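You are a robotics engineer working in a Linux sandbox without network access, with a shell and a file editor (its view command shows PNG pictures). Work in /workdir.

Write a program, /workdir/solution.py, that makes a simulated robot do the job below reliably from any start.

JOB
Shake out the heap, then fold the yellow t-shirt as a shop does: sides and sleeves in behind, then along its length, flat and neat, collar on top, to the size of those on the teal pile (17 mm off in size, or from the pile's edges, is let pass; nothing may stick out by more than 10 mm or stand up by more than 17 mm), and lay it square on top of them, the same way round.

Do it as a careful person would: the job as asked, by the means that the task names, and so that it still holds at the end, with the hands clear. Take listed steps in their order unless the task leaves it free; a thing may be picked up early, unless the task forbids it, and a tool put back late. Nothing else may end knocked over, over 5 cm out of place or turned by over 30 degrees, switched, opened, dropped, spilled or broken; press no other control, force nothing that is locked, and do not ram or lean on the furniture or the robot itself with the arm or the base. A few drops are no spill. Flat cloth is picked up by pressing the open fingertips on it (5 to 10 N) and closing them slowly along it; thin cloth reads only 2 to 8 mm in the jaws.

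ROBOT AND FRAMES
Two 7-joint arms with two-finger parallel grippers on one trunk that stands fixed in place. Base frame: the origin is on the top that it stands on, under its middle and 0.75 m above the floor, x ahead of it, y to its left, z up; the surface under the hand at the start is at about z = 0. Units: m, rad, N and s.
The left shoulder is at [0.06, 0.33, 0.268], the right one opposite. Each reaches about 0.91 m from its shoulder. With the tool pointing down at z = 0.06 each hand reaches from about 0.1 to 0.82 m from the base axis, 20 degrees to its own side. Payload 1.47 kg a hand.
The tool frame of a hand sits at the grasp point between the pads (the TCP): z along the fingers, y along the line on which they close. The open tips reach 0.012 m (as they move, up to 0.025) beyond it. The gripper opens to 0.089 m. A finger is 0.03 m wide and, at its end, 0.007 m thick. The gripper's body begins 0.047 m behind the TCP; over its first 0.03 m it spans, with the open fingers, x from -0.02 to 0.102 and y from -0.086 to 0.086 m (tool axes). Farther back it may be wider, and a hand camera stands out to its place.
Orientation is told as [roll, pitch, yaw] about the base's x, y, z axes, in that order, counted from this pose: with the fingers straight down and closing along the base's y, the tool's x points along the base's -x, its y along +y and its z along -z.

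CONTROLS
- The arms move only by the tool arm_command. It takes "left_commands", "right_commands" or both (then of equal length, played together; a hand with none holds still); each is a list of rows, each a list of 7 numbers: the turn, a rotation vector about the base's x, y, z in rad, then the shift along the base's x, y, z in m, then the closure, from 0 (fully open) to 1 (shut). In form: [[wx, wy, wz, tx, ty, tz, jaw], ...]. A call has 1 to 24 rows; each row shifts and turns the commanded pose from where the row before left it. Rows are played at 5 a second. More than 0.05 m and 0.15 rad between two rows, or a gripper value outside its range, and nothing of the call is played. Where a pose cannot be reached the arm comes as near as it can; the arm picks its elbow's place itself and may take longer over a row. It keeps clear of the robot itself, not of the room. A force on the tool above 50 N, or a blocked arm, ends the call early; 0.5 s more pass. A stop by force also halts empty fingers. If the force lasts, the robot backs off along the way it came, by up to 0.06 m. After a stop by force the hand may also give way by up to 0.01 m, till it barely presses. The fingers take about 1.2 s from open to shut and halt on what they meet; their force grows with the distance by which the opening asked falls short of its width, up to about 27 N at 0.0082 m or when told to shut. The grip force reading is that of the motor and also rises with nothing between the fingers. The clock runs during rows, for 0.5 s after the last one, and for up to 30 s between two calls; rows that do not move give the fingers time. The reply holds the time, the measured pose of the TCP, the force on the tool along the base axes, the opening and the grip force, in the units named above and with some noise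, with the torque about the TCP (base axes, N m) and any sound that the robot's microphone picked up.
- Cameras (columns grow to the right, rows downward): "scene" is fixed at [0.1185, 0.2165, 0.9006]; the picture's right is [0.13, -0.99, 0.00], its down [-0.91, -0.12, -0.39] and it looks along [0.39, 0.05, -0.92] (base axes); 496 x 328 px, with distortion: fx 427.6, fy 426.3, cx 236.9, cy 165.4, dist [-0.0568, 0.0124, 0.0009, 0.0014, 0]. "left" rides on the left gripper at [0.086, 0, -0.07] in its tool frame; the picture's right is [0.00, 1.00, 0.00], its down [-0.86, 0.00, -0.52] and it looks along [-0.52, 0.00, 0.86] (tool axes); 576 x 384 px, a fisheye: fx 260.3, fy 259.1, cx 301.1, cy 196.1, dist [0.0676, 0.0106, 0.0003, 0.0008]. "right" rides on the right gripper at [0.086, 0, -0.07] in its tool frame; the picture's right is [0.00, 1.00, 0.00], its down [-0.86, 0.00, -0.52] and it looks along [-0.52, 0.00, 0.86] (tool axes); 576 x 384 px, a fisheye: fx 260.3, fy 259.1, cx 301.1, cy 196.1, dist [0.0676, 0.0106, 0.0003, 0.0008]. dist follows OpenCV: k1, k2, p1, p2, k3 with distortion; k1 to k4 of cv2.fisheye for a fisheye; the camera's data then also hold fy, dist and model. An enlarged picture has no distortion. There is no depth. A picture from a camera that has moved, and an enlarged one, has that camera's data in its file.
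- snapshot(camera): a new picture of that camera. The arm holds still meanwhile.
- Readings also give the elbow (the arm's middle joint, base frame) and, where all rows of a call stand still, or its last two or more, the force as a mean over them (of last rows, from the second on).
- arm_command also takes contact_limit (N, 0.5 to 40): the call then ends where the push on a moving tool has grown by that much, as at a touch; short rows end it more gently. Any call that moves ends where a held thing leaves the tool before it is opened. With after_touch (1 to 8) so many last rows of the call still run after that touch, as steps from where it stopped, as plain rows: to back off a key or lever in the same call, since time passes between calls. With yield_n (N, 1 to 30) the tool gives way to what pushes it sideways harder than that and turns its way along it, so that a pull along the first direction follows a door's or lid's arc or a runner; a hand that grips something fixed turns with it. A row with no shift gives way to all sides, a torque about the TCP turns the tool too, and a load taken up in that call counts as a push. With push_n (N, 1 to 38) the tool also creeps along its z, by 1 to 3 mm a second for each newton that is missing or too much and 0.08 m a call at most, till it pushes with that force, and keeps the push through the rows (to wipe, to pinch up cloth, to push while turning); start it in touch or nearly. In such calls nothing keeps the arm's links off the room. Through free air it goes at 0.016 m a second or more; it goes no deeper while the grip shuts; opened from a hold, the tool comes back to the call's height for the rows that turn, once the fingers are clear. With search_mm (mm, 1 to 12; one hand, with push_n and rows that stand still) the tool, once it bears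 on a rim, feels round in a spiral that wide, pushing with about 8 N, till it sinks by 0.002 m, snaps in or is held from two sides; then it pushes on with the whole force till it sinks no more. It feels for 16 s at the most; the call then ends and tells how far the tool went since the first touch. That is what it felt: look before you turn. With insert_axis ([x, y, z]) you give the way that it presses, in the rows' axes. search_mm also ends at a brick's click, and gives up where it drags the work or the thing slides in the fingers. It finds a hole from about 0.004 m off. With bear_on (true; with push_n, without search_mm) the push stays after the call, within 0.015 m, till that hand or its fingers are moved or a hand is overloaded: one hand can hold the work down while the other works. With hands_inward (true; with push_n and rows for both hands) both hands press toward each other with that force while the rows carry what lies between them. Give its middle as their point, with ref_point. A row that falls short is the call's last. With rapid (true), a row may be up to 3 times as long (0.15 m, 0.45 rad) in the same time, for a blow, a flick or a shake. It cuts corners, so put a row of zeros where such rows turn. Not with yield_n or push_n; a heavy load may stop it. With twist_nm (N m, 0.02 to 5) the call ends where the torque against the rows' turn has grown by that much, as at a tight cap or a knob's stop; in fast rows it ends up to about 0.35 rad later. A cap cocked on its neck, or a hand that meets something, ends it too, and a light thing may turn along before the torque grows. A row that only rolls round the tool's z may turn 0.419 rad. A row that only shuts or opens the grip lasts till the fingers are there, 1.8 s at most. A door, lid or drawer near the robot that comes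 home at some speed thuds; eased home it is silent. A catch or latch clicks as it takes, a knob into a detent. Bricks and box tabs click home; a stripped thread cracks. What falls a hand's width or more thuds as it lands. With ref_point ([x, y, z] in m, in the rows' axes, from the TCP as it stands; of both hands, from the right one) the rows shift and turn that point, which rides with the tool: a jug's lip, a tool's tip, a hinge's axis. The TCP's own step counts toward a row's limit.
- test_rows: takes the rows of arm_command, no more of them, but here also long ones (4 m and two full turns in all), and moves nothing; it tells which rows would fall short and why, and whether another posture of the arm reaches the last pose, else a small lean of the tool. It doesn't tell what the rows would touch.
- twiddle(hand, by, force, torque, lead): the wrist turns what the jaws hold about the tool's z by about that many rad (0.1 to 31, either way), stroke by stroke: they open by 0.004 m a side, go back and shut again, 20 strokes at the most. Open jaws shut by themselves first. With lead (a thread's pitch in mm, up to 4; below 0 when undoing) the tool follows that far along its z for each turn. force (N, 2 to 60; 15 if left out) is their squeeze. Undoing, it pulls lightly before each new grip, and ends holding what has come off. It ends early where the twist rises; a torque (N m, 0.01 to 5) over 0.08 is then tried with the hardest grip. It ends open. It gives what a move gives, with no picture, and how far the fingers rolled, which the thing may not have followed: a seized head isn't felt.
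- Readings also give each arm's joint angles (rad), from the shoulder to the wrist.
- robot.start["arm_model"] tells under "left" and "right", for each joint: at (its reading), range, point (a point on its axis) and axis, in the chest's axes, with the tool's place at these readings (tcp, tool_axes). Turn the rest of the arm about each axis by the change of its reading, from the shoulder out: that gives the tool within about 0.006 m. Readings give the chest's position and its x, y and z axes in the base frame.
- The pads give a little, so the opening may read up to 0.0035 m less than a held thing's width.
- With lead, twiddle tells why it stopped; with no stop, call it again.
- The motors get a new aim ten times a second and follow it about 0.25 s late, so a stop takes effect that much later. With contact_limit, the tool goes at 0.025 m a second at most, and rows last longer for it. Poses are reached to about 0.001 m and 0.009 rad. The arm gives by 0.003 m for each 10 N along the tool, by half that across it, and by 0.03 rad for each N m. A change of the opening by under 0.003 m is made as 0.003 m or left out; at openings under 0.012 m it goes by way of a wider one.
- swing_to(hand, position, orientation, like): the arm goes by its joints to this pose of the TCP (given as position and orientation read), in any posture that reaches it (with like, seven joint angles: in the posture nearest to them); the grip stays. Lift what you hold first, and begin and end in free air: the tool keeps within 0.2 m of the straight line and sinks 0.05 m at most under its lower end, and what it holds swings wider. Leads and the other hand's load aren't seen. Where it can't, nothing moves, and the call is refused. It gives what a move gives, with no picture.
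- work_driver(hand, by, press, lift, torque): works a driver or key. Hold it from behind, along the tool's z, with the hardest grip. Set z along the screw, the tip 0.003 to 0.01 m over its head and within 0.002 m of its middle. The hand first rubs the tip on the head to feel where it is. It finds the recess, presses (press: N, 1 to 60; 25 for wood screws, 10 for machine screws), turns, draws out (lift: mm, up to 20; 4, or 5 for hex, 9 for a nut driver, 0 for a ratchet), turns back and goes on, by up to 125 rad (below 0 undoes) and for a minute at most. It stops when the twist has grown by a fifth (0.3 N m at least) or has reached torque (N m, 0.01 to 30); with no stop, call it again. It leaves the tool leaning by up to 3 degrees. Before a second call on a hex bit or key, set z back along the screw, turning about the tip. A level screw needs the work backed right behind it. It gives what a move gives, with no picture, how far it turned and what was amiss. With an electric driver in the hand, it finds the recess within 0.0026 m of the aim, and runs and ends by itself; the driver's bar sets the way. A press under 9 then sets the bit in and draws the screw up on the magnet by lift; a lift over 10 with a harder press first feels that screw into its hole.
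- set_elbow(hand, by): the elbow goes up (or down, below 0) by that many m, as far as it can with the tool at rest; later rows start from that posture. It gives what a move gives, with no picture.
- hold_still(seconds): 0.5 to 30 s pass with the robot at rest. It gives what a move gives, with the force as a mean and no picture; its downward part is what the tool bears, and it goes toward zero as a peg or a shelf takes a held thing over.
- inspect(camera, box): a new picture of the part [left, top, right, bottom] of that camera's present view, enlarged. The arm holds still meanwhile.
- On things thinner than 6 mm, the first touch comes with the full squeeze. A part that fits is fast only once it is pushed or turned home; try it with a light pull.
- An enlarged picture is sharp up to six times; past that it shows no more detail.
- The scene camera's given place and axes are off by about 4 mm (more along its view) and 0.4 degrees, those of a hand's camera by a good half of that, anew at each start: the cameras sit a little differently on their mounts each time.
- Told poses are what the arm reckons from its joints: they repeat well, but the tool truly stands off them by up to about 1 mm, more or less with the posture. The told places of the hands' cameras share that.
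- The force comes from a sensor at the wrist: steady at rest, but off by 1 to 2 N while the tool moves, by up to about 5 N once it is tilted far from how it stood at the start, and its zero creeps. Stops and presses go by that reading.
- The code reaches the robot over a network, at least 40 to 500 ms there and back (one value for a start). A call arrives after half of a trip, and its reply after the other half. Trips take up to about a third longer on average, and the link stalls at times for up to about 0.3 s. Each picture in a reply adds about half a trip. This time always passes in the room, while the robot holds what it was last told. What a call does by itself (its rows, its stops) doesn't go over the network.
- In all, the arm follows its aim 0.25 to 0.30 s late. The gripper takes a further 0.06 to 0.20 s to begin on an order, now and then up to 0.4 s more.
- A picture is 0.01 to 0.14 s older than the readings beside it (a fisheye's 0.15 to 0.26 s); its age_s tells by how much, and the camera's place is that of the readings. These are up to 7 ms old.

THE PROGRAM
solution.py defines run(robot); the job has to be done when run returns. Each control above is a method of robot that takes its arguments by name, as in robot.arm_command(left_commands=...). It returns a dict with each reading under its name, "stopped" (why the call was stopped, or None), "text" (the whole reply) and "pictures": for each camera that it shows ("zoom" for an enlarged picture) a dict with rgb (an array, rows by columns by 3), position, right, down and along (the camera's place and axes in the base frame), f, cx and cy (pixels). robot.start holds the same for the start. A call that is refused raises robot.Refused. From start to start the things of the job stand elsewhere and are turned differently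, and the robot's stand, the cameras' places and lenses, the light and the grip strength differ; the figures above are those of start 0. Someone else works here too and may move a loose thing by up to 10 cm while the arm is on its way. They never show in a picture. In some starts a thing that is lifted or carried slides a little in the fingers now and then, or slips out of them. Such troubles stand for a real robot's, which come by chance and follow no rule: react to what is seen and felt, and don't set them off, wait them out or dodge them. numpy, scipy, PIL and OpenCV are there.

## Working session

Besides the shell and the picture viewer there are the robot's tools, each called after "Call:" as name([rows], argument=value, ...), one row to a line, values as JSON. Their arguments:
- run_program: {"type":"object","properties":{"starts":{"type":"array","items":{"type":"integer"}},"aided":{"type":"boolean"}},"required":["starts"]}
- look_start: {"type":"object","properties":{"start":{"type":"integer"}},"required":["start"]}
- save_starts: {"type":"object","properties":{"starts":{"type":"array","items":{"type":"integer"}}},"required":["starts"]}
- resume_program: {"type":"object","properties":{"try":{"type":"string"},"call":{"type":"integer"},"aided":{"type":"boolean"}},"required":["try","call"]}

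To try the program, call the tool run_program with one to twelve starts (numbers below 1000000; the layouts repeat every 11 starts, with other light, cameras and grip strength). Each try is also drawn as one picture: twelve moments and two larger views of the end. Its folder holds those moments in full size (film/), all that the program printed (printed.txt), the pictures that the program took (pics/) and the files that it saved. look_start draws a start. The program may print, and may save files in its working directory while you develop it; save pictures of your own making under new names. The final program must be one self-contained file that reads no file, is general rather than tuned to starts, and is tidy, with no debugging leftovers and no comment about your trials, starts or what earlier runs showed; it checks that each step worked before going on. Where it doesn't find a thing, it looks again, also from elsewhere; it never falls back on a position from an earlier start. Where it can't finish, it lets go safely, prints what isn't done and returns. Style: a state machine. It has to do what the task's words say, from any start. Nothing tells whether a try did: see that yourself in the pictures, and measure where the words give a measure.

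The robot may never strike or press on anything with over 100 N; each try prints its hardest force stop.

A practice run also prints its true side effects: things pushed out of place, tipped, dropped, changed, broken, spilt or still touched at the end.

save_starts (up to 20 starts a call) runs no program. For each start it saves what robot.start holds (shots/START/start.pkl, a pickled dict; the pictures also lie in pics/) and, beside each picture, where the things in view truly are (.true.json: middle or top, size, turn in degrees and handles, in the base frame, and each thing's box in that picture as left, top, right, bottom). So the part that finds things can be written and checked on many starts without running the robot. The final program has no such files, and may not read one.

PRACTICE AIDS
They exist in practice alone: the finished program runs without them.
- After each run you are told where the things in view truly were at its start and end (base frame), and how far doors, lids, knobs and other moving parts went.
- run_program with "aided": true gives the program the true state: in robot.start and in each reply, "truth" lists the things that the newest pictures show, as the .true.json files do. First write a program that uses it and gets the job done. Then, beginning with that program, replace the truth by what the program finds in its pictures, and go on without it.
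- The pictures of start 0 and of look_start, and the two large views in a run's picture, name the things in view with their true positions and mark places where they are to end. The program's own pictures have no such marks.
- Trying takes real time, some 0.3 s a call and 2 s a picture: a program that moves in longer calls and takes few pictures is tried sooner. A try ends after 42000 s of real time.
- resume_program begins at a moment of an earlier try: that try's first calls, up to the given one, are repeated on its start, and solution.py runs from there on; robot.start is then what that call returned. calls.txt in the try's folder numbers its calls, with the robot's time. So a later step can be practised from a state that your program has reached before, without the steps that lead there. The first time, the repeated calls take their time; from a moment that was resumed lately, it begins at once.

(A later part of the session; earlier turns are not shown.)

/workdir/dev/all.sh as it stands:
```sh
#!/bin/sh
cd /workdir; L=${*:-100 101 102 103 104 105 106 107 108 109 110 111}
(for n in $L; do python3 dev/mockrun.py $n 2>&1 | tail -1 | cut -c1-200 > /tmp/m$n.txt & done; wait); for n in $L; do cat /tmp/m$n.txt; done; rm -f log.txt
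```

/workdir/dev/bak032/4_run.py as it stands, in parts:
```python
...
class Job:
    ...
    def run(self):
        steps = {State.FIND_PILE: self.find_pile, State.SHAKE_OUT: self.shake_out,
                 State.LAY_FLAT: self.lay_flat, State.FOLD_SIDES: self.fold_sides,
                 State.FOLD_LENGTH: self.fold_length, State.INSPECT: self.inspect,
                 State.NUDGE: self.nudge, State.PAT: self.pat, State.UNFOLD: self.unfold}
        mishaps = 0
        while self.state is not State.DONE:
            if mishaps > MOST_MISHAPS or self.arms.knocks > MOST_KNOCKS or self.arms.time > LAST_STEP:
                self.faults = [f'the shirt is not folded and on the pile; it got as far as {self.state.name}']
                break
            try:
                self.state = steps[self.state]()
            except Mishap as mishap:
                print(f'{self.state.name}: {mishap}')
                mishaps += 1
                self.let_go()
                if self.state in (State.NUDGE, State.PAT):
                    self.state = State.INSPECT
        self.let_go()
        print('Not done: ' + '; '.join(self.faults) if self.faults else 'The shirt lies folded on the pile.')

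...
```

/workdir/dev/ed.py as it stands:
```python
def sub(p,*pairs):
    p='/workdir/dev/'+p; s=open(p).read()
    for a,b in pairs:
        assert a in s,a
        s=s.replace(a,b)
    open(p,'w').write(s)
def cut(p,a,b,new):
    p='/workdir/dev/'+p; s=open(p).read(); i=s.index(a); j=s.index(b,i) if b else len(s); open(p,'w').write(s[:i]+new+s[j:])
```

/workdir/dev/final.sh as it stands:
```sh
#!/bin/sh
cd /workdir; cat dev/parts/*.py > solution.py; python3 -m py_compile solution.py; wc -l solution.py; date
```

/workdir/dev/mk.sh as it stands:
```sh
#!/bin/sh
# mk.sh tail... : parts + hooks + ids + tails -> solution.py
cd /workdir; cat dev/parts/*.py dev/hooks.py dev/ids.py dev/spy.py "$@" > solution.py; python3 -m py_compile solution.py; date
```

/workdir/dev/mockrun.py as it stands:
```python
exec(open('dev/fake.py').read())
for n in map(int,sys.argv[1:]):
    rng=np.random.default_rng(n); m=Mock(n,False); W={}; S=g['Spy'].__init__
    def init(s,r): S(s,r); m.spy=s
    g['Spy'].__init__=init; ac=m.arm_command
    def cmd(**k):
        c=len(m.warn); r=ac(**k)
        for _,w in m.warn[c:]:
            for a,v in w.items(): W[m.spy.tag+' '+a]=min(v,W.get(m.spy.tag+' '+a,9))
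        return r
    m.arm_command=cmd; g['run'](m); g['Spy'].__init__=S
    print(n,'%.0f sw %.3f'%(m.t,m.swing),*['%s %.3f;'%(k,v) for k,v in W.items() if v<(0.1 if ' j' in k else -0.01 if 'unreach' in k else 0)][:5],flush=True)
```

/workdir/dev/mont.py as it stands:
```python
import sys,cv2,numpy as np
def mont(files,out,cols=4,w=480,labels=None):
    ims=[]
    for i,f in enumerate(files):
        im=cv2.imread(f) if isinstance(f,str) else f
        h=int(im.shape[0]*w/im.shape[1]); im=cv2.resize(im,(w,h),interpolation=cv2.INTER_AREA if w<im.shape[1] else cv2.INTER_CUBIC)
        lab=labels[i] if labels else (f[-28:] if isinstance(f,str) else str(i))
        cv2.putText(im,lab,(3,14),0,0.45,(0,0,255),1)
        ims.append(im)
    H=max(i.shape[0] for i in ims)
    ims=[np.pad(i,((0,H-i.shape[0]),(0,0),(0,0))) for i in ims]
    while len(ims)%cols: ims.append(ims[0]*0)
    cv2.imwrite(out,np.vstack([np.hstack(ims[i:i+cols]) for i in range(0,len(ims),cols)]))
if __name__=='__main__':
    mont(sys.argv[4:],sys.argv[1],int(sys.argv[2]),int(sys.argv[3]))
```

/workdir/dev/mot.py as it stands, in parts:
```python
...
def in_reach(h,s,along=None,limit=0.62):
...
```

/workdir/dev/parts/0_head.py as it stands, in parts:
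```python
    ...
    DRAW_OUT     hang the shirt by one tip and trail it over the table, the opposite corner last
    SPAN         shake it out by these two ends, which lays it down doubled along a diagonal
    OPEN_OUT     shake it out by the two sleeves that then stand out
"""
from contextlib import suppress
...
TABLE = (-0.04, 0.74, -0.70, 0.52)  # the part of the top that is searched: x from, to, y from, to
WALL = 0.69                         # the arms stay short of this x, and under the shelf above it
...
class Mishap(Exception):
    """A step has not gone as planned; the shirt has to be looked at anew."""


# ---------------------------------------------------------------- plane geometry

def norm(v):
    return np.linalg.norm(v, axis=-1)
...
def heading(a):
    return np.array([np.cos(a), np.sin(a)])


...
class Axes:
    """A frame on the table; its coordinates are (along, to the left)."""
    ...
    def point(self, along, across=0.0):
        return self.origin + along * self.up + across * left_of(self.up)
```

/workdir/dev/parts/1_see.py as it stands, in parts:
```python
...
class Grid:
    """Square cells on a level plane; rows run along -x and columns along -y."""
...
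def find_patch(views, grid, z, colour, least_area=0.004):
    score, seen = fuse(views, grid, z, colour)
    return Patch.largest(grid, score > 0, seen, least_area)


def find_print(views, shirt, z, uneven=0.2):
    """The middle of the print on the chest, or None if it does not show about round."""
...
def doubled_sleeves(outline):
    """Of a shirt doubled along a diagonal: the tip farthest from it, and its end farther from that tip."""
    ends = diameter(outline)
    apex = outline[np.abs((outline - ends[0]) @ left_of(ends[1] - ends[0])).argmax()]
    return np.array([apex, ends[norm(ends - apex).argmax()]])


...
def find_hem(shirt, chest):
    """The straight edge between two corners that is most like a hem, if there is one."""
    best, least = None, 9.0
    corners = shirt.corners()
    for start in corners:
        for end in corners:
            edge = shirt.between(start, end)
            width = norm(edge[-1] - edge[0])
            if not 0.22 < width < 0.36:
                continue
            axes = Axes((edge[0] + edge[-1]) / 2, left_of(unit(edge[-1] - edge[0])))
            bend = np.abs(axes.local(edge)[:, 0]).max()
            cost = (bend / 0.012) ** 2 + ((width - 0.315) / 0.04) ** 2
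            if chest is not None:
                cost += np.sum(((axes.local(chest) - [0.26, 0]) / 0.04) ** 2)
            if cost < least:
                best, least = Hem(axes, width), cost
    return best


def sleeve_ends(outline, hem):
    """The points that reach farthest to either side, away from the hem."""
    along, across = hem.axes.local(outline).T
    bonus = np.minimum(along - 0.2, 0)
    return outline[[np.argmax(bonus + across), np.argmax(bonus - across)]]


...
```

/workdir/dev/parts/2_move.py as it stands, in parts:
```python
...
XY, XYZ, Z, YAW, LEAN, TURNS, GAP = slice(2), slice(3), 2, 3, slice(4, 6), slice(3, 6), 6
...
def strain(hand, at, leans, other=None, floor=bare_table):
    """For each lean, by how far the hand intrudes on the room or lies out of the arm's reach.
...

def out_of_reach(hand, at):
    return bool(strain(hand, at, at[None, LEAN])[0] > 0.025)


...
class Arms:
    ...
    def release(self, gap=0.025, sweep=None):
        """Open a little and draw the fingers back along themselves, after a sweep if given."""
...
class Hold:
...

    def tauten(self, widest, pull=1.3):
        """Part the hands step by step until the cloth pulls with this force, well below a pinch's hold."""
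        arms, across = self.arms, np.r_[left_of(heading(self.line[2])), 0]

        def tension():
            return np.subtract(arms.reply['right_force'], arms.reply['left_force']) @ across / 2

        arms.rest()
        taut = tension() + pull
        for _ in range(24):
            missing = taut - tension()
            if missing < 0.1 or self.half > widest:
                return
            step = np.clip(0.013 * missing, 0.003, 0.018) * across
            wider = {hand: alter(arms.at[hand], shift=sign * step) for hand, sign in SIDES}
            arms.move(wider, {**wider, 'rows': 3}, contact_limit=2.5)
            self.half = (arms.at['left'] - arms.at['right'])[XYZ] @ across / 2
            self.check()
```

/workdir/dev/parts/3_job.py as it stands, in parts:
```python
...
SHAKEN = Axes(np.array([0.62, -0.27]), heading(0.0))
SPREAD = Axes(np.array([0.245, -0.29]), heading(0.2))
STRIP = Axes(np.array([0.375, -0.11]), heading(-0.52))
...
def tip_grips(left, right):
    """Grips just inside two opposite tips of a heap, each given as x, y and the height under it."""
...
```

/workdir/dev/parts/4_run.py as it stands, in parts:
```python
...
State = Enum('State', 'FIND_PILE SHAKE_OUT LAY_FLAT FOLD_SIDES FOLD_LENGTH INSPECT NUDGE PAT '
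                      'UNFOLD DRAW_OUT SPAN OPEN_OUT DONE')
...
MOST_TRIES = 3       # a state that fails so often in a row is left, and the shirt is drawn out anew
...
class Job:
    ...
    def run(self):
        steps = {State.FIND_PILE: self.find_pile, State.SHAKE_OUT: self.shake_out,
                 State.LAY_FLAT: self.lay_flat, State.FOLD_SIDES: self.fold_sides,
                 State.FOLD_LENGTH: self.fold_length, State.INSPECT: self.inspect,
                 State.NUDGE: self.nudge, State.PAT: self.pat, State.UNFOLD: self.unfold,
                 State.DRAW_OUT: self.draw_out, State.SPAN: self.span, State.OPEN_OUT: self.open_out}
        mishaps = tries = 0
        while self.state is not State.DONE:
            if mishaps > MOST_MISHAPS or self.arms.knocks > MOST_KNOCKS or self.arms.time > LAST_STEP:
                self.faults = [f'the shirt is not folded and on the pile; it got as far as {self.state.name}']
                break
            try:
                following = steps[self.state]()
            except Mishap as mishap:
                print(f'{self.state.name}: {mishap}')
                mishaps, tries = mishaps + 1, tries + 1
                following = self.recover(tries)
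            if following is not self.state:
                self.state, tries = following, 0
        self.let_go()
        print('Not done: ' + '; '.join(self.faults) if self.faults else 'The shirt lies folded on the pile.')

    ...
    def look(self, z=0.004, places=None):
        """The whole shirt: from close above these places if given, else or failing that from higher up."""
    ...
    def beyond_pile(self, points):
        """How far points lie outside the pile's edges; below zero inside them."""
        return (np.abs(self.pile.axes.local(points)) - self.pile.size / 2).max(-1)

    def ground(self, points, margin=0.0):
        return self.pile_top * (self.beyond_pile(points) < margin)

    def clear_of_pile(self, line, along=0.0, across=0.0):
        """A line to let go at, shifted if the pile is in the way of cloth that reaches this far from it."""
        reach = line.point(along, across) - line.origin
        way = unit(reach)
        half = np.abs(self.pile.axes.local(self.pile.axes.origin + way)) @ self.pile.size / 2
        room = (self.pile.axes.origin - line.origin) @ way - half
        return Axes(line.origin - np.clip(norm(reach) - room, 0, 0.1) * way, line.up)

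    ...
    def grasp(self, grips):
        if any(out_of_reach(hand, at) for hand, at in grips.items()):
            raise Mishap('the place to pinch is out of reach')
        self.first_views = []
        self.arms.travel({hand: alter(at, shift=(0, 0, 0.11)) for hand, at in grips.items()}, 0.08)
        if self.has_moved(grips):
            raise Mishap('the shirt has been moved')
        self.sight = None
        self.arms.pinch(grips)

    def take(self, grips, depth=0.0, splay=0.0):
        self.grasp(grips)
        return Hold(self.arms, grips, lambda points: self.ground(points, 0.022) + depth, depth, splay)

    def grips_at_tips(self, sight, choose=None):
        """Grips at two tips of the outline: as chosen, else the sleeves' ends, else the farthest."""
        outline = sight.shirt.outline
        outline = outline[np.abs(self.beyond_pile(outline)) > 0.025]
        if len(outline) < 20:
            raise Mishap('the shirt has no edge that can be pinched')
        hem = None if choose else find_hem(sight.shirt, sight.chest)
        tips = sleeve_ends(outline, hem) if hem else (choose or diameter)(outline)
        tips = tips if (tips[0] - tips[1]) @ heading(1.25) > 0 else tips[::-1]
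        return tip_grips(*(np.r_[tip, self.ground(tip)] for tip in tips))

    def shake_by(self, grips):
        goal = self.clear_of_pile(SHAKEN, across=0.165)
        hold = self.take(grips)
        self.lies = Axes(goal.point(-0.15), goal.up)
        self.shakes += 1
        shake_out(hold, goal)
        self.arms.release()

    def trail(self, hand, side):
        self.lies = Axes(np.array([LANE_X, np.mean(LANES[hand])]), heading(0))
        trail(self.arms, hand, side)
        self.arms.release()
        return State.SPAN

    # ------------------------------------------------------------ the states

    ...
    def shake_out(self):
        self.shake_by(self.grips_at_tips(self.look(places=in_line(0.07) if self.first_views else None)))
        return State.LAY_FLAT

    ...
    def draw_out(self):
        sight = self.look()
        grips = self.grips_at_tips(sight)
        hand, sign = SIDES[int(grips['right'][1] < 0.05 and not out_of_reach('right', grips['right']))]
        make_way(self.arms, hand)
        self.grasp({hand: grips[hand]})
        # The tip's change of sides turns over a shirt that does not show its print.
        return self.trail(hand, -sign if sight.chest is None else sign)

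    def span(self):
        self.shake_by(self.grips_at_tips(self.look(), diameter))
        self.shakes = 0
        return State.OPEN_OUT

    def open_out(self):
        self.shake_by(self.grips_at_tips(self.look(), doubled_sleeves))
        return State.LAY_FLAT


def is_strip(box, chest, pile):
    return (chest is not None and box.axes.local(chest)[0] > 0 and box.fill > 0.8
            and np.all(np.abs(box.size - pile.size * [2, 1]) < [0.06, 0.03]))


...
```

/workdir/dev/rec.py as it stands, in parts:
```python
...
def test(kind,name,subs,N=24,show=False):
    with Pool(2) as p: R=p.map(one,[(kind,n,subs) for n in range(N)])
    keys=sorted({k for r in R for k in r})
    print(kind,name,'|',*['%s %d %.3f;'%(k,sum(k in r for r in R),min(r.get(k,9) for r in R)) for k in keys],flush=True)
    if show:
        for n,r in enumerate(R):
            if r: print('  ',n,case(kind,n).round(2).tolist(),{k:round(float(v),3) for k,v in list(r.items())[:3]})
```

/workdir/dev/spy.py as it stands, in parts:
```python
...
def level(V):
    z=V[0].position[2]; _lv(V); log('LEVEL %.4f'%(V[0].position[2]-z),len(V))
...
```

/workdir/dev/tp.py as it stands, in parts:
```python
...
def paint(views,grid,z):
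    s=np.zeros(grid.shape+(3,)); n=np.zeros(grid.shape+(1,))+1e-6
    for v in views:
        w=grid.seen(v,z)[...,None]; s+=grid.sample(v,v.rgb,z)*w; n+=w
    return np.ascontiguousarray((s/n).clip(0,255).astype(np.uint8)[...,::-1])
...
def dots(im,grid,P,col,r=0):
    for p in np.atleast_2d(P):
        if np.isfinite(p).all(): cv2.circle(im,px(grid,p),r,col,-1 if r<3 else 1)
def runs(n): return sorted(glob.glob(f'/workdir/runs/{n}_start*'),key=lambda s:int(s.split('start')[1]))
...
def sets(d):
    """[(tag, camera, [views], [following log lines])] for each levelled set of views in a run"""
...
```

```bash
cd /workdir; cat dev/seq.py; cat dev/ed.py; for n in 103 104 105 106 107 108 109; do grep -A60 -m1 'STATE flat' runs/035_start$n/log.txt | grep -m1 GRIPS; done; for n in 100 101 103 104 105 106 107 108 110 111; do echo "== $n $(grep -E '^(STATE|MISHAP|SLIP)' runs/035_start$n/log.txt | sed 's/STATE //; s/MISHAP \(.\{0,22\}\).*/!\1/' | tr '\n' ';' | cut -c1-420)"; done
```

```text
"""seq.py RUN starts: what each look after the slip saw, with the grips"""
from tp import *
ims=[];lab=[];COLS=9
for d in runs(sys.argv[1]):
    n=d[-3:]
    if n not in sys.argv[2:]: continue
    on=False; row=[]; last=None
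    for tag,cam,V,L in sets(d):
        if on and tag!='pile':
            g=Grid(0.14,0.74,-0.68,0.2 if cam=='right' else 0.45,0.004) ; g=Grid(0.14,0.72,-0.68,0.0,0.004) if 0 else g
            y0=-0.66 if cam=='right' else -0.3; g=Grid(0.14,0.72,y0,y0+0.8,0.004); im=paint(V,g,0.004)
            G=[l for l in L if l.startswith('GRIPS')]; M=[l for l in L if l.startswith('MISHAP')]
            if G:
                P=np.array(eval('['+G[0][6:].strip().replace('] [','],[')+']'))/1e3
                dots(im,g,P[:1],(0,0,255),4); dots(im,g,P[1:],(255,0,0),4)
            t=tag+(' !'+M[0].split()[-1][:5] if M else '')
            if not(M and 'reach' in M[0] and t==last): row.append((im,n+' '+t))
            last=t
        on=on or any(l.startswith('SLIP') for l in L)
    row=row[:COLS]; row+=[(row[0][0]*0,'')]*(COLS-len(row)); ims+=[r[0] for r in row]; lab+=[r[1] for r in row]
mont(ims,'/workdir/view/a.png',COLS,204,lab)
def sub(p,*pairs):
    p='/workdir/dev/'+p; s=open(p).read()
    for a,b in pairs:
        assert a in s,a
        s=s.replace(a,b)
    open(p,'w').write(s)
def cut(p,a,b,new):
    p='/workdir/dev/'+p; s=open(p).read(); i=s.index(a); j=s.index(b,i) if b else len(s); open(p,'w').write(s[:i]+new+s[j:])
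GRIPS [364, -157] [377, -429]
GRIPS [366, -171] [399, -444]
GRIPS [374, -168] [391, -442]
GRIPS [369, -157] [383, -431]
GRIPS [370, -160] [382, -436]
GRIPS [385, -123] [379, -397]
GRIPS [394, -117] [377, -385]
== 100 pile0 0;shake 31;SLIP ('shake', 2, ['left']);!the cloth has slipped ;span 95;open 143;!a pinch has missed the;open 178;!a pinch has missed the;open 207;!stopped in row 12 (rig;draw 237;span 268;open 326;flat 373;draw 385;span 413;open 457;flat 499;
== 101 pile0 0;shake 33;SLIP ('shake', 2, ['right']);!the cloth has slipped ;span 104;open 158;!the place to pinch is ;open 180;!the place to pinch is ;open 202;!the place to pinch is ;draw 223;span 257;open 303;!the place to pinch is ;open 324;!the place to pinch is ;open 345;!the place to pinch is ;draw 365;span 398;open 460;!the place to pinch is ;open 483;!the place to pinch is ;open 504;!the place to pinch is ;draw 524
== 103 pile0 0;shake 30;flat 91;SLIP ('flat', 1, ['left']);!the cloth has slipped ;span 139;open 193;flat 233;sides 265;
== 104 pile0 0;shake 39;flat 118;SLIP ('flat', 1, ['right']);!the cloth has slipped ;span 171;open 227;flat 284;sides 320;
== 105 pile0 0;shake 30;flat 92;sides 127;SLIP ('sides', 2, ['left']);!the cloth has slipped ;span 172;open 214;!a pinch has missed the;open 246;!a pinch has missed the;open 277;!stopped in row 12 (rig;draw 307;span 337;open 385;flat 432;draw 444;span 471;open 520;!the place to pinch is ;open 542;!the place to pinch is ;open 559;!the place to pinch is ;draw 577;
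== 106 pile0 0;shake 30;flat 94;sides 127;SLIP ('sides', 2, ['right']);!the cloth has slipped ;span 170;open 213;flat 257;draw 270;span 295;open 353;!the cloth has slipped ;span 395;open 438;!the place to pinch is ;open 457;!the place to pinch is ;open 477;!the place to pinch is ;draw 497;span 527;open 571;
== 107 pile0 0;shake 34;flat 102;sides 144;length 185;SLIP ('length', 1, ['left']);!the cloth has slipped ;span 252;open 316;flat 374;draw 389;span 418;open 470;flat 517;!the place to pinch is ;flat 543;!the place to pinch is ;flat 568;!the place to pinch is ;draw 594;span 627;open 694;
== 108 pile0 0;shake 34;flat 101;sides 144;length 184;SLIP ('length', 1, ['right']);!the cloth has slipped ;span 254;open 301;!the place to pinch is ;open 329;!the place to pinch is ;open 351;!the place to pinch is ;draw 374;span 407;open 476;!the place to pinch is ;open 506;!the place to pinch is ;open 529;!the place to pinch is ;draw 551;span 586;open 635;!the place to pinch is ;open 660;
== 110 pile0 0;shake 32;SLIP ('shake', 1, ['left']);!the cloth has slipped ;span 78;open 124;!the place to pinch is ;open 146;!the place to pinch is ;open 167;!the place to pinch is ;draw 188;span 220;open 264;flat 304;sides 332;
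== 111 pile0 0;shake 35;SLIP ('shake', 3, ['right']);!the cloth has slipped ;span 116;open 176;!the place to pinch is ;open 202;!the place to pinch is ;open 225;!the place to pinch is ;draw 251;span 288;open 340;!the place to pinch is ;open 371;!the place to pinch is ;open 395;!the place to pinch is ;draw 419;span 455;open 507;!the place to pinch is ;open 538;
```

```bash
cd /workdir/dev; cat tp.py | head -50; cat > opn.py <<'E'
"""opn.py RUN: first OPEN_OUT look after each SPAN; print, hem"""
from tp import *
ims=[];lab=[]
for d in runs(sys.argv[1]):
    n=d[-3:]; last=None
    for tag,cam,V,L in sets(d):
        if tag=='open' and last!='open':
            level(V); sh=find_patch(V,Grid(*TABLE),0.004,yellowness); ch=find_print(V,sh,0.004); hem=find_hem(sh,ch)
            y0=-0.66; g=Grid(0.14,0.72,y0,y0+0.8,0.004); im=paint(V,g,0.004)
            dots(im,g,doubled_sleeves(sh.outline),(0,0,255),4)
            if hem: dots(im,g,np.array([hem.axes.point(0,k*hem.width/2) for k in(-1,1)]),(255,0,0),4)
            ims.append(im); lab.append('%s %s%s a%.3f'%(n,'P' if ch is not None else '-','H' if hem else '-',sh.area))
        last=tag
mont(ims,'/workdir/view/a.png',7,230,lab)
E
python3 opn.py 035
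```

```text
"""offline helpers: load the program's parts, and pictures of runs as Views"""
import json,glob,sys,cv2,numpy as np
from scipy.spatial.transform import Rotation
G={'__name__':'sol'}; sys.modules['sol']=sys.modules[__name__]
exec(''.join(open(f).read() for f in sorted(glob.glob('/workdir/dev/parts/*.py'))),G)
if 'tool_axes' not in G: G['tool_axes']=lambda r,h: Rotation.from_euler('xyz',r[h+'_orientation']).as_matrix()@np.diag([-1.,1,-1])
globals().update({k:v for k,v in G.items() if not k.startswith('__')})
import functools
@functools.lru_cache(None)
def cast_of(d,c): return colour_cast(load(f'{d}/000_{c}.png',0.0888,True))
def load(png,gap=None,raw=False):
    p=json.load(open(png[:-4]+'.json')); p['rgb']=cv2.imread(png)[...,::-1].copy(); c=png[:-4].split('_')[-1]; r={'pictures':{c:p}}
    if c in('left','right'):
        d,a,y=[np.array(p[k]) for k in('down','along','right')]; R=Rotation.from_matrix(np.c_[-0.856*d-0.517*a,y,-0.517*d+0.856*a]).as_matrix()
        r.update({c+'_position':np.array(p['position'])-R@[0.086,0,-0.07],c+'_orientation':Rotation.from_matrix(R@np.diag([-1.,1,-1])).as_euler('xyz'),c+'_finger_gap':gap})
    v=View(r,c,1.0 if raw or c=='scene' else cast_of(png.rsplit('/',1)[0],c))
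    if gap is None: v.hand=None
    return v
def paint(views,grid,z):
    s=np.zeros(grid.shape+(3,)); n=np.zeros(grid.shape+(1,))+1e-6
    for v in views:
        w=grid.seen(v,z)[...,None]; s+=grid.sample(v,v.rgb,z)*w; n+=w
    return np.ascontiguousarray((s/n).clip(0,255).astype(np.uint8)[...,::-1])
def px(grid,p): return tuple(int(round(v)) for v in ((grid.corner-np.asarray(p)[:2])/grid.cell)[::-1])
def dots(im,grid,P,col,r=0):
    for p in np.atleast_2d(P):
        if np.isfinite(p).all(): cv2.circle(im,px(grid,p),r,col,-1 if r<3 else 1)
def runs(n): return sorted(glob.glob(f'/workdir/runs/{n}_start*'),key=lambda s:int(s.split('start')[1]))
def pics(d,c='right'): return sorted(glob.glob(d+f'/pics/*_{c}.png'))
sys.path.insert(0,'/workdir/dev')
from mont import mont
import re
def sets(d):
    """[(tag, camera, [views], [following log lines])] for each levelled set of views in a run"""
    F=sorted(f for f in glob.glob(d+'/pics/*.png') if not f.split('/')[-1].startswith('000')); out=[]; cur=[]; k=0
    for l in open(d+'/log.txt'):
        if l.startswith('PIC'): w=l.split(); cur.append((w[2],w[3],F[k],None if w[4]=='None' else float(w[4]))); k+=1
        elif l.startswith('LEVEL'):
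            w=l.split(); n=int(w[2]) if len(w)>2 else 3; V=[load(c[2],c[3]) for c in cur[-n:]]
            for v in V: v.position[2]+=float(w[1])
            out.append((cur[-1][0],cur[-1][1],V,[])); cur=[]
        elif out and not l.startswith('['): out[-1][3].append(l)
    return out
class RGrid(Grid):
    """a grid along given axes"""
    def __init__(s,ax,l,w,cell): s.ax=ax; Grid.__init__(s,-l,l,-w,w,cell)
    def to_table(s,c): p=Grid.to_table(s,c); return s.ax.origin+p[...,:1]*s.ax.up+p[...,1:]*left_of(s.ax.up)
_px=px
def px(g,p): return _px(g,g.ax.local(np.asarray(p)[:2]) if hasattr(g,'ax') else p)
def boxof(lines,tag=''):
```

View /workdir/view/a.png

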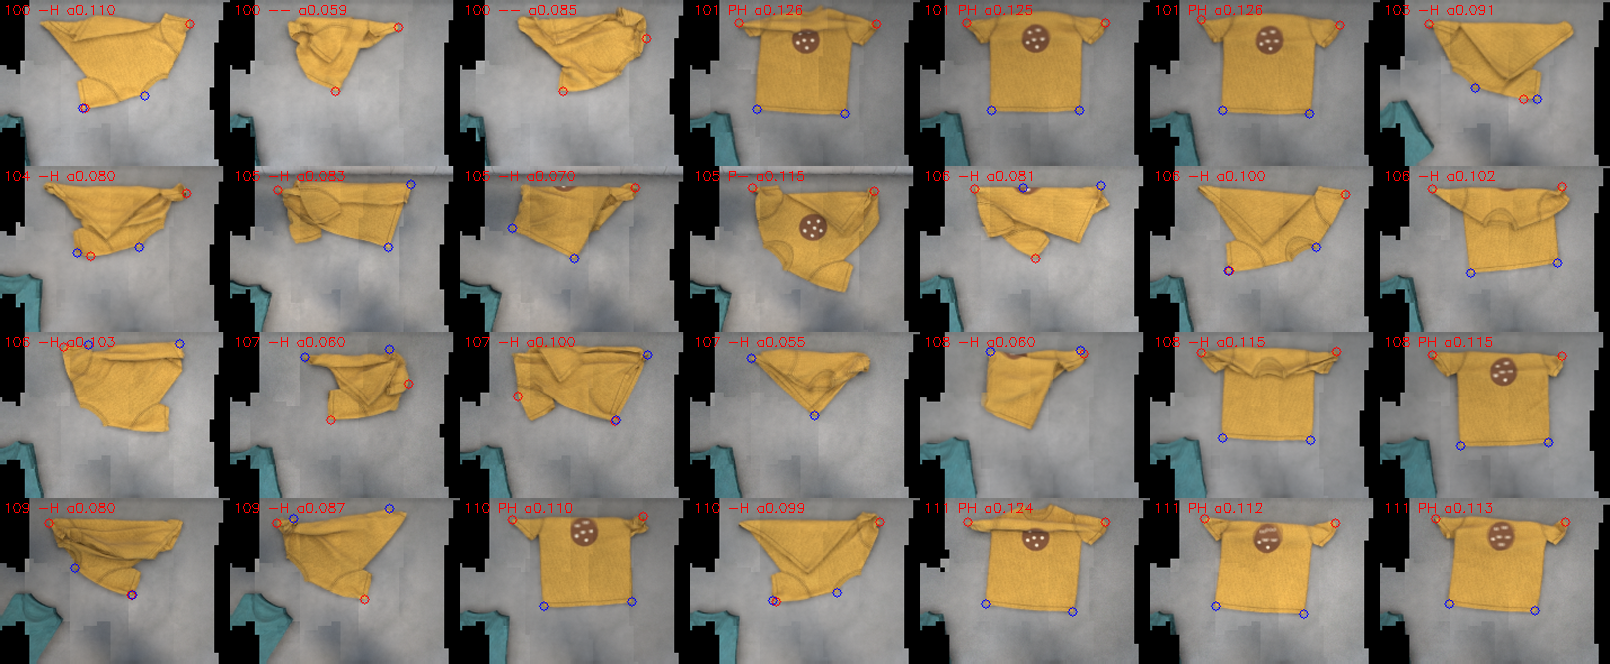

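```bash
cd /workdir; mkdir -p dev/bak035; cp dev/parts/*.py dev/bak035/; cd dev; python3 - <<'E'
from ed import *
sub('parts/0_head.py',('''    """A step has not gone as planned; the shirt has to be looked at anew."""
''','''    """A step has not gone as planned; the shirt has to be looked at anew."""


class OutOfReach(Mishap):
    """The shirt lies so that the step cannot be done, however often it is tried."""
'''),('''    SPAN         shake it out by these two ends, which lays it down doubled along a diagonal
    OPEN_OUT     shake it out by the two sleeves that then stand out
''','''    SPAN         shake it out by these two ends
    OPEN_OUT     if it then lies doubled along a diagonal, shake it out by its sleeves
'''))
sub('parts/1_see.py',('''    best, least = None, 9.0
    corners = shirt.corners()
''','''    best, least = None, 9.0
    corners = shirt.corners()
    narrowest = 0.28 if chest is None else 0.22   # only the print tells a tucked hem from a shoulder
'''),('if not 0.22 < width < 0.36:','if not narrowest < width < 0.36:'))
sub('parts/2_move.py',('widest, pull=1.3):','widest, pull=1.6):'),('0.013 * missing, 0.003, 0.018','0.0105 * missing, 0.003, 0.017'),
('''def out_of_reach(hand, at):
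    return bool(strain(hand, at, at[None, LEAN])[0] > 0.025)
''','''def in_reach(grips):
    return all(strain(hand, at, at[None, LEAN])[0] < 0.025 for hand, at in grips.items())
'''))
sub('parts/3_job.py',('''SPREAD = Axes(''','''SPANNED = Axes(np.array([0.56, -0.25]), heading(0.0))
SPREAD = Axes('''))
sub('parts/4_run.py',('''                mishaps, tries = mishaps + 1, tries + 1
''','''                mishaps += 1
                tries = MOST_TRIES if isinstance(mishap, OutOfReach) else tries + 1
'''),('''        if any(out_of_reach(hand, at) for hand, at in grips.items()):
            raise Mishap('the place to pinch is out of reach')
''','''        if not in_reach(grips):
            raise OutOfReach('the place to pinch is out of reach')
'''),("not out_of_reach('right', grips['right'])","in_reach({'right': grips['right']})"))
cut('parts/4_run.py','    def grips_at_tips','    def trail(self','''    def grips_at_tips(self, sight, choose=None):
        """Grips at two tips of the outline: as chosen, else the sleeves' ends, else the farthest.

        If those are out of reach, the part of the outline next to the wall is left out."""
        hem = None if choose else find_hem(sight.shirt, sight.chest)
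        for farthest in (WALL, WALL - 0.1):
            outline = sight.shirt.outline
            outline = outline[(np.abs(self.beyond_pile(outline)) > 0.025) & (outline[:, 0] < farthest)]
            if len(outline) < 20:
                raise Mishap('the shirt has no edge that can be pinched')
            tips = sleeve_ends(outline, hem) if hem else (choose or diameter)(outline)
            tips = tips if (tips[0] - tips[1]) @ heading(1.25) > 0 else tips[::-1]
            grips = tip_grips(*(np.r_[tip, self.ground(tip)] for tip in tips))
            if in_reach(grips):
                break
        return grips

    def shake_by(self, grips, line=SHAKEN):
        goal = self.clear_of_pile(line, across=0.165)
        hold = self.take(grips)
        self.lies = Axes(goal.point(-0.15), goal.up)
        self.shakes += 1
        shake_out(hold, goal)
        self.arms.release()

''')
cut('parts/4_run.py','    def span(self)','def is_strip','''    def span(self):
        self.shake_by(self.grips_at_tips(self.look(), diameter), SPANNED)
        self.shakes = 0
        return State.OPEN_OUT

    def open_out(self):
        sight = self.look()
        hem = find_hem(sight.shirt, sight.chest)
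        if hem is None or hem.axes.up @ SPANNED.up < 0.9:
            self.shake_by(self.grips_at_tips(sight, doubled_sleeves))
        return State.LAY_FLAT


''')
E
grep -n out_of_reach parts/*.py; awk 'length>112{print FILENAME": "FNR}' parts/*.py
cat > hemchk.py <<'E'
from tp import *
for r in sys.argv[1:]:
  for d in runs(r):
    o=[]
    for tag,cam,V,L in sets(d):
        if tag in('flat','open'):
            sh=find_patch(V,Grid(*TABLE),0.004,yellowness); ch=find_print(V,sh,0.004); hem=find_hem(sh,ch)
            o.append('%s:%s%s'%(tag[0],'P' if ch is not None else '-','%.0f/%.2f'%(hem.width*1e3,hem.axes.up[0]) if hem else '-'))
    print(d[-12:],*[k for i,k in enumerate(o) if i==0 or k[:3]!=o[i-1][:3]][:9])
E
python3 hemchk.py 027 029 035; cd ..; python3 - <<'E'
import sys; sys.path.insert(0,'dev')
import rec
rec.test('span','span nearer',[],24,True)
E
```

```text
027_start112 f:P308/1.00
027_start113 f:P308/1.00
027_start114 f:P306/1.00
027_start115 f:P310/1.00
027_start116 f:P311/1.00
027_start117 f:P318/1.00
027_start118 f:P307/0.99
027_start119 f:P304/1.00
027_start120 f:P309/1.00
027_start121 f:P311/0.99
027_start122 f:P306/1.00
027_start123 f:P306/1.00
029_start124 f:P310/1.00
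029_start125 f:P305/1.00
029_start126 f:P309/1.00
029_start127 f:P305/0.99
029_start128 f:P305/1.00
029_start129 f:P310/1.00
029_start130 f:P306/1.00
029_start131 f:P308/1.00
029_start132 f:P313/0.99
029_start133 f:P312/1.00
029_start134 f:P313/1.00
029_start135 f:P310/1.00
035_start100 o:-320/0.94 f:-305/-0.03 o:-- f:P290/0.96
035_start101 o:P314/1.00
035_start102 f:P311/1.00
035_start103 f:P308/1.00 o:-283/0.58 f:-311/1.00
035_start104 f:P309/0.99 o:-- f:-317/0.99
035_start105 f:P310/1.00 o:-- f:-317/-0.29 o:P-
035_start106 f:P310/1.00 o:-- f:-332/-1.00 o:-324/0.97
035_start107 f:P312/1.00 o:-303/-1.00 f:-- o:-- f:P312/-0.08 o:-303/0.74
035_start108 f:P310/1.00 o:-323/-1.00 o:P314/1.00
035_start109 f:P305/1.00 f:-303/1.00 o:-- f:-314/1.00 o:-341/-0.99
035_start110 o:P312/1.00 o:-- f:-311/1.00
035_start111 o:P308/1.00
span span nearer | MISHAP 4417013412)) 1 -1.000; right j3 2 -0.198; right jump 1 -0.012;
   6 [[0.49, 0.15], [0.47, -0.41]] {'MISHAP 4417013412))': -1.0}
   10 [[0.46, 0.13], [0.51, -0.35]] {'right j3': -0.198}
   15 [[0.49, -0.0], [0.5, -0.48]] {'right j3': -0.029}
   22 [[0.5, 0.14], [0.45, -0.37]] {'right jump': -0.012}
```

```bash
cd /workdir; sed -i 's/hem.axes.up @ SPANNED.up < 0.9:/hem.axes.up @ SPANNED.up < 0.95:/' dev/parts/4_run.py; grep -n "assert" dev/mock.py; python3 - <<'E'
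import sys; sys.path.insert(0,'dev')
import rec
for x,y in((.62,-.27),(.58,-.27),(.58,-.25),(.57,-.23),(.58,-.22)):
    rec.test('span','%s %s'%(x,y),[('[0.56, -0.25]','[%s, %s]'%(x,y))],36,True)
E
```

```text
54:        q,e=s.K[hand].ik(*s.cmd[hand],like); assert e<0.002,('swing',hand,e); s.swing=max(getattr(s,'swing',0),np.linalg.norm(s.K[hand].fk((q+s.q[hand])/2)[0]-position)); s.q[hand]=q; return s.reply()
57:        assert 1<=n<=24; W={}
63:                r=np.array(c[i]); assert np.linalg.norm(r[:3])<=0.15*m and np.linalg.norm(r[3:6])<=0.05*m and 0<=r[6]<=1,(h,r)
span 0.62 -0.27 | right j3 2 -0.125; right jump 2 -0.040; right unreachable 1 -0.017;
   10 [[0.46, 0.13], [0.51, -0.35]] {'right j3': -0.125}
   22 [[0.5, 0.14], [0.45, -0.37]] {'right jump': -0.012}
   26 [[0.5, 0.12], [0.5, -0.39]] {'right j3': -0.056}
   30 [[0.53, 0.11], [0.45, -0.34]] {'right unreachable': -0.017, 'right jump': -0.04}
span 0.58 -0.27 | right j3 3 -0.190; right jump 2 -0.040; right unreachable 1 -0.017;
   10 [[0.46, 0.13], [0.51, -0.35]] {'right j3': -0.19}
   15 [[0.49, -0.0], [0.5, -0.48]] {'right j3': -0.001}
   22 [[0.5, 0.14], [0.45, -0.37]] {'right jump': -0.012}
   26 [[0.5, 0.12], [0.5, -0.39]] {'right j3': -0.127}
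   30 [[0.53, 0.11], [0.45, -0.34]] {'right unreachable': -0.017, 'right jump': -0.04}
span 0.58 -0.25 | right j3 3 -0.165; right jump 2 -0.040; right unreachable 1 -0.017;
   10 [[0.46, 0.13], [0.51, -0.35]] {'right j3': -0.165}
   15 [[0.49, -0.0], [0.5, -0.48]] {'right j3': 0.011}
   22 [[0.5, 0.14], [0.45, -0.37]] {'right jump': -0.012}
   26 [[0.5, 0.12], [0.5, -0.39]] {'right j3': -0.106}
   30 [[0.53, 0.11], [0.45, -0.34]] {'right unreachable': -0.017, 'right jump': -0.04}
span 0.57 -0.23 | right j3 3 -0.156; right jump 2 -0.040; right unreachable 1 -0.017;
   10 [[0.46, 0.13], [0.51, -0.35]] {'right j3': -0.156}
   15 [[0.49, -0.0], [0.5, -0.48]] {'right j3': 0.004}
   22 [[0.5, 0.14], [0.45, -0.37]] {'right jump': -0.012}
   26 [[0.5, 0.12], [0.5, -0.39]] {'right j3': -0.102}
   30 [[0.53, 0.11], [0.45, -0.34]] {'right unreachable': -0.017, 'right jump': -0.04}
span 0.58 -0.22 | right j3 3 -0.127; right jump 2 -0.040; right unreachable 1 -0.017;
   10 [[0.46, 0.13], [0.51, -0.35]] {'right j3': -0.127}
   15 [[0.49, -0.0], [0.5, -0.48]] {'right j3': 0.03}
   22 [[0.5, 0.14], [0.45, -0.37]] {'right jump': -0.012}
   26 [[0.5, 0.12], [0.5, -0.39]] {'right j3': -0.074}
   30 [[0.53, 0.11], [0.45, -0.34]] {'right unreachable': -0.017, 'right jump': -0.04}
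```

```bash
cd /workdir; sed -i 's/SPANNED = Axes(np.array(\[0.56, -0.25\])/SPANNED = Axes(np.array([0.58, -0.22])/' dev/parts/3_job.py; cat dev/m12.py | head -20; sh dev/mk.sh dev/m12.py; timeout 500 sh dev/all.sh; cp dev/final_v2.py solution.py
```

```text
def run(robot):
    go(Dev(Spy(robot)))
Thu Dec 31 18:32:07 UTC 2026
100 431 sw 0.065
101 356 sw 0.065
102 369 sw 0.066
103 465 sw 0.069
104 375 sw 0.066
105 460 sw 0.065
106 458 sw 0.069
107 374 sw 0.064
108 458 sw 0.068
109 842 sw 0.069
110 481 sw 0.065
111 477 sw 0.066 nudge left f2 ownbase -0.007;
```

```bash
cd /workdir; sh dev/mk.sh dev/m12.py; python3 dev/mockrun.py 109 2>&1 | tail -6 | cut -c1-200; grep -E '^(STATE|MISHAP)' log.txt | tr '\n' ';' | cut -c1-600; rm -f log.txt; sh dev/final.sh; cp solution.py dev/final_v3.py; python3 - <<'E'
import ast,re
s=open('/workdir/solution.py').read(); t=ast.parse(s)
names=[n.name for n in ast.walk(t) if isinstance(n,(ast.FunctionDef,ast.ClassDef))]+[x.id for n in t.body if isinstance(n,ast.Assign) for a in n.targets for x in ast.walk(a) if isinstance(x,ast.Name)]
print('unused:',[n for n in names if len(re.findall(r'\b'+n+r'\b',s))<2 and not n.startswith('__')])
E
```

```text
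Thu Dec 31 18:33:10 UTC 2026
INSPECT: it is off the pile's edges by 34 mm
The shirt lies folded on the pile.
109 842 sw 0.069
STATE pile0 0;STATE shake 15;STATE flat 60;STATE sides 95;STATE length 125;STATE end 171;STATE nudge 187;STATE end 198;STATE pat 211;STATE end 232;STATE nudge 245;STATE end 266;STATE pat 281;STATE end 303;STATE nudge 316;STATE end 327;STATE nudge 340;STATE end 353;STATE pat 368;STATE end 390;STATE pat 403;STATE end 423;STATE unfold 435;STATE flat 457;STATE sides 485;STATE length 519;STATE end 565;STATE nudge 581;STATE end 603;STATE pat 616;STATE end 638;STATE nudge 651;STATE end 673;STATE pat 685;STATE end 708;STATE nudge 720;STATE end 731;STATE nudge 744;STATE end 757;STATE pat 772;STATE end 
1467 solution.py
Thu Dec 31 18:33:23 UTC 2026
unused: []
```

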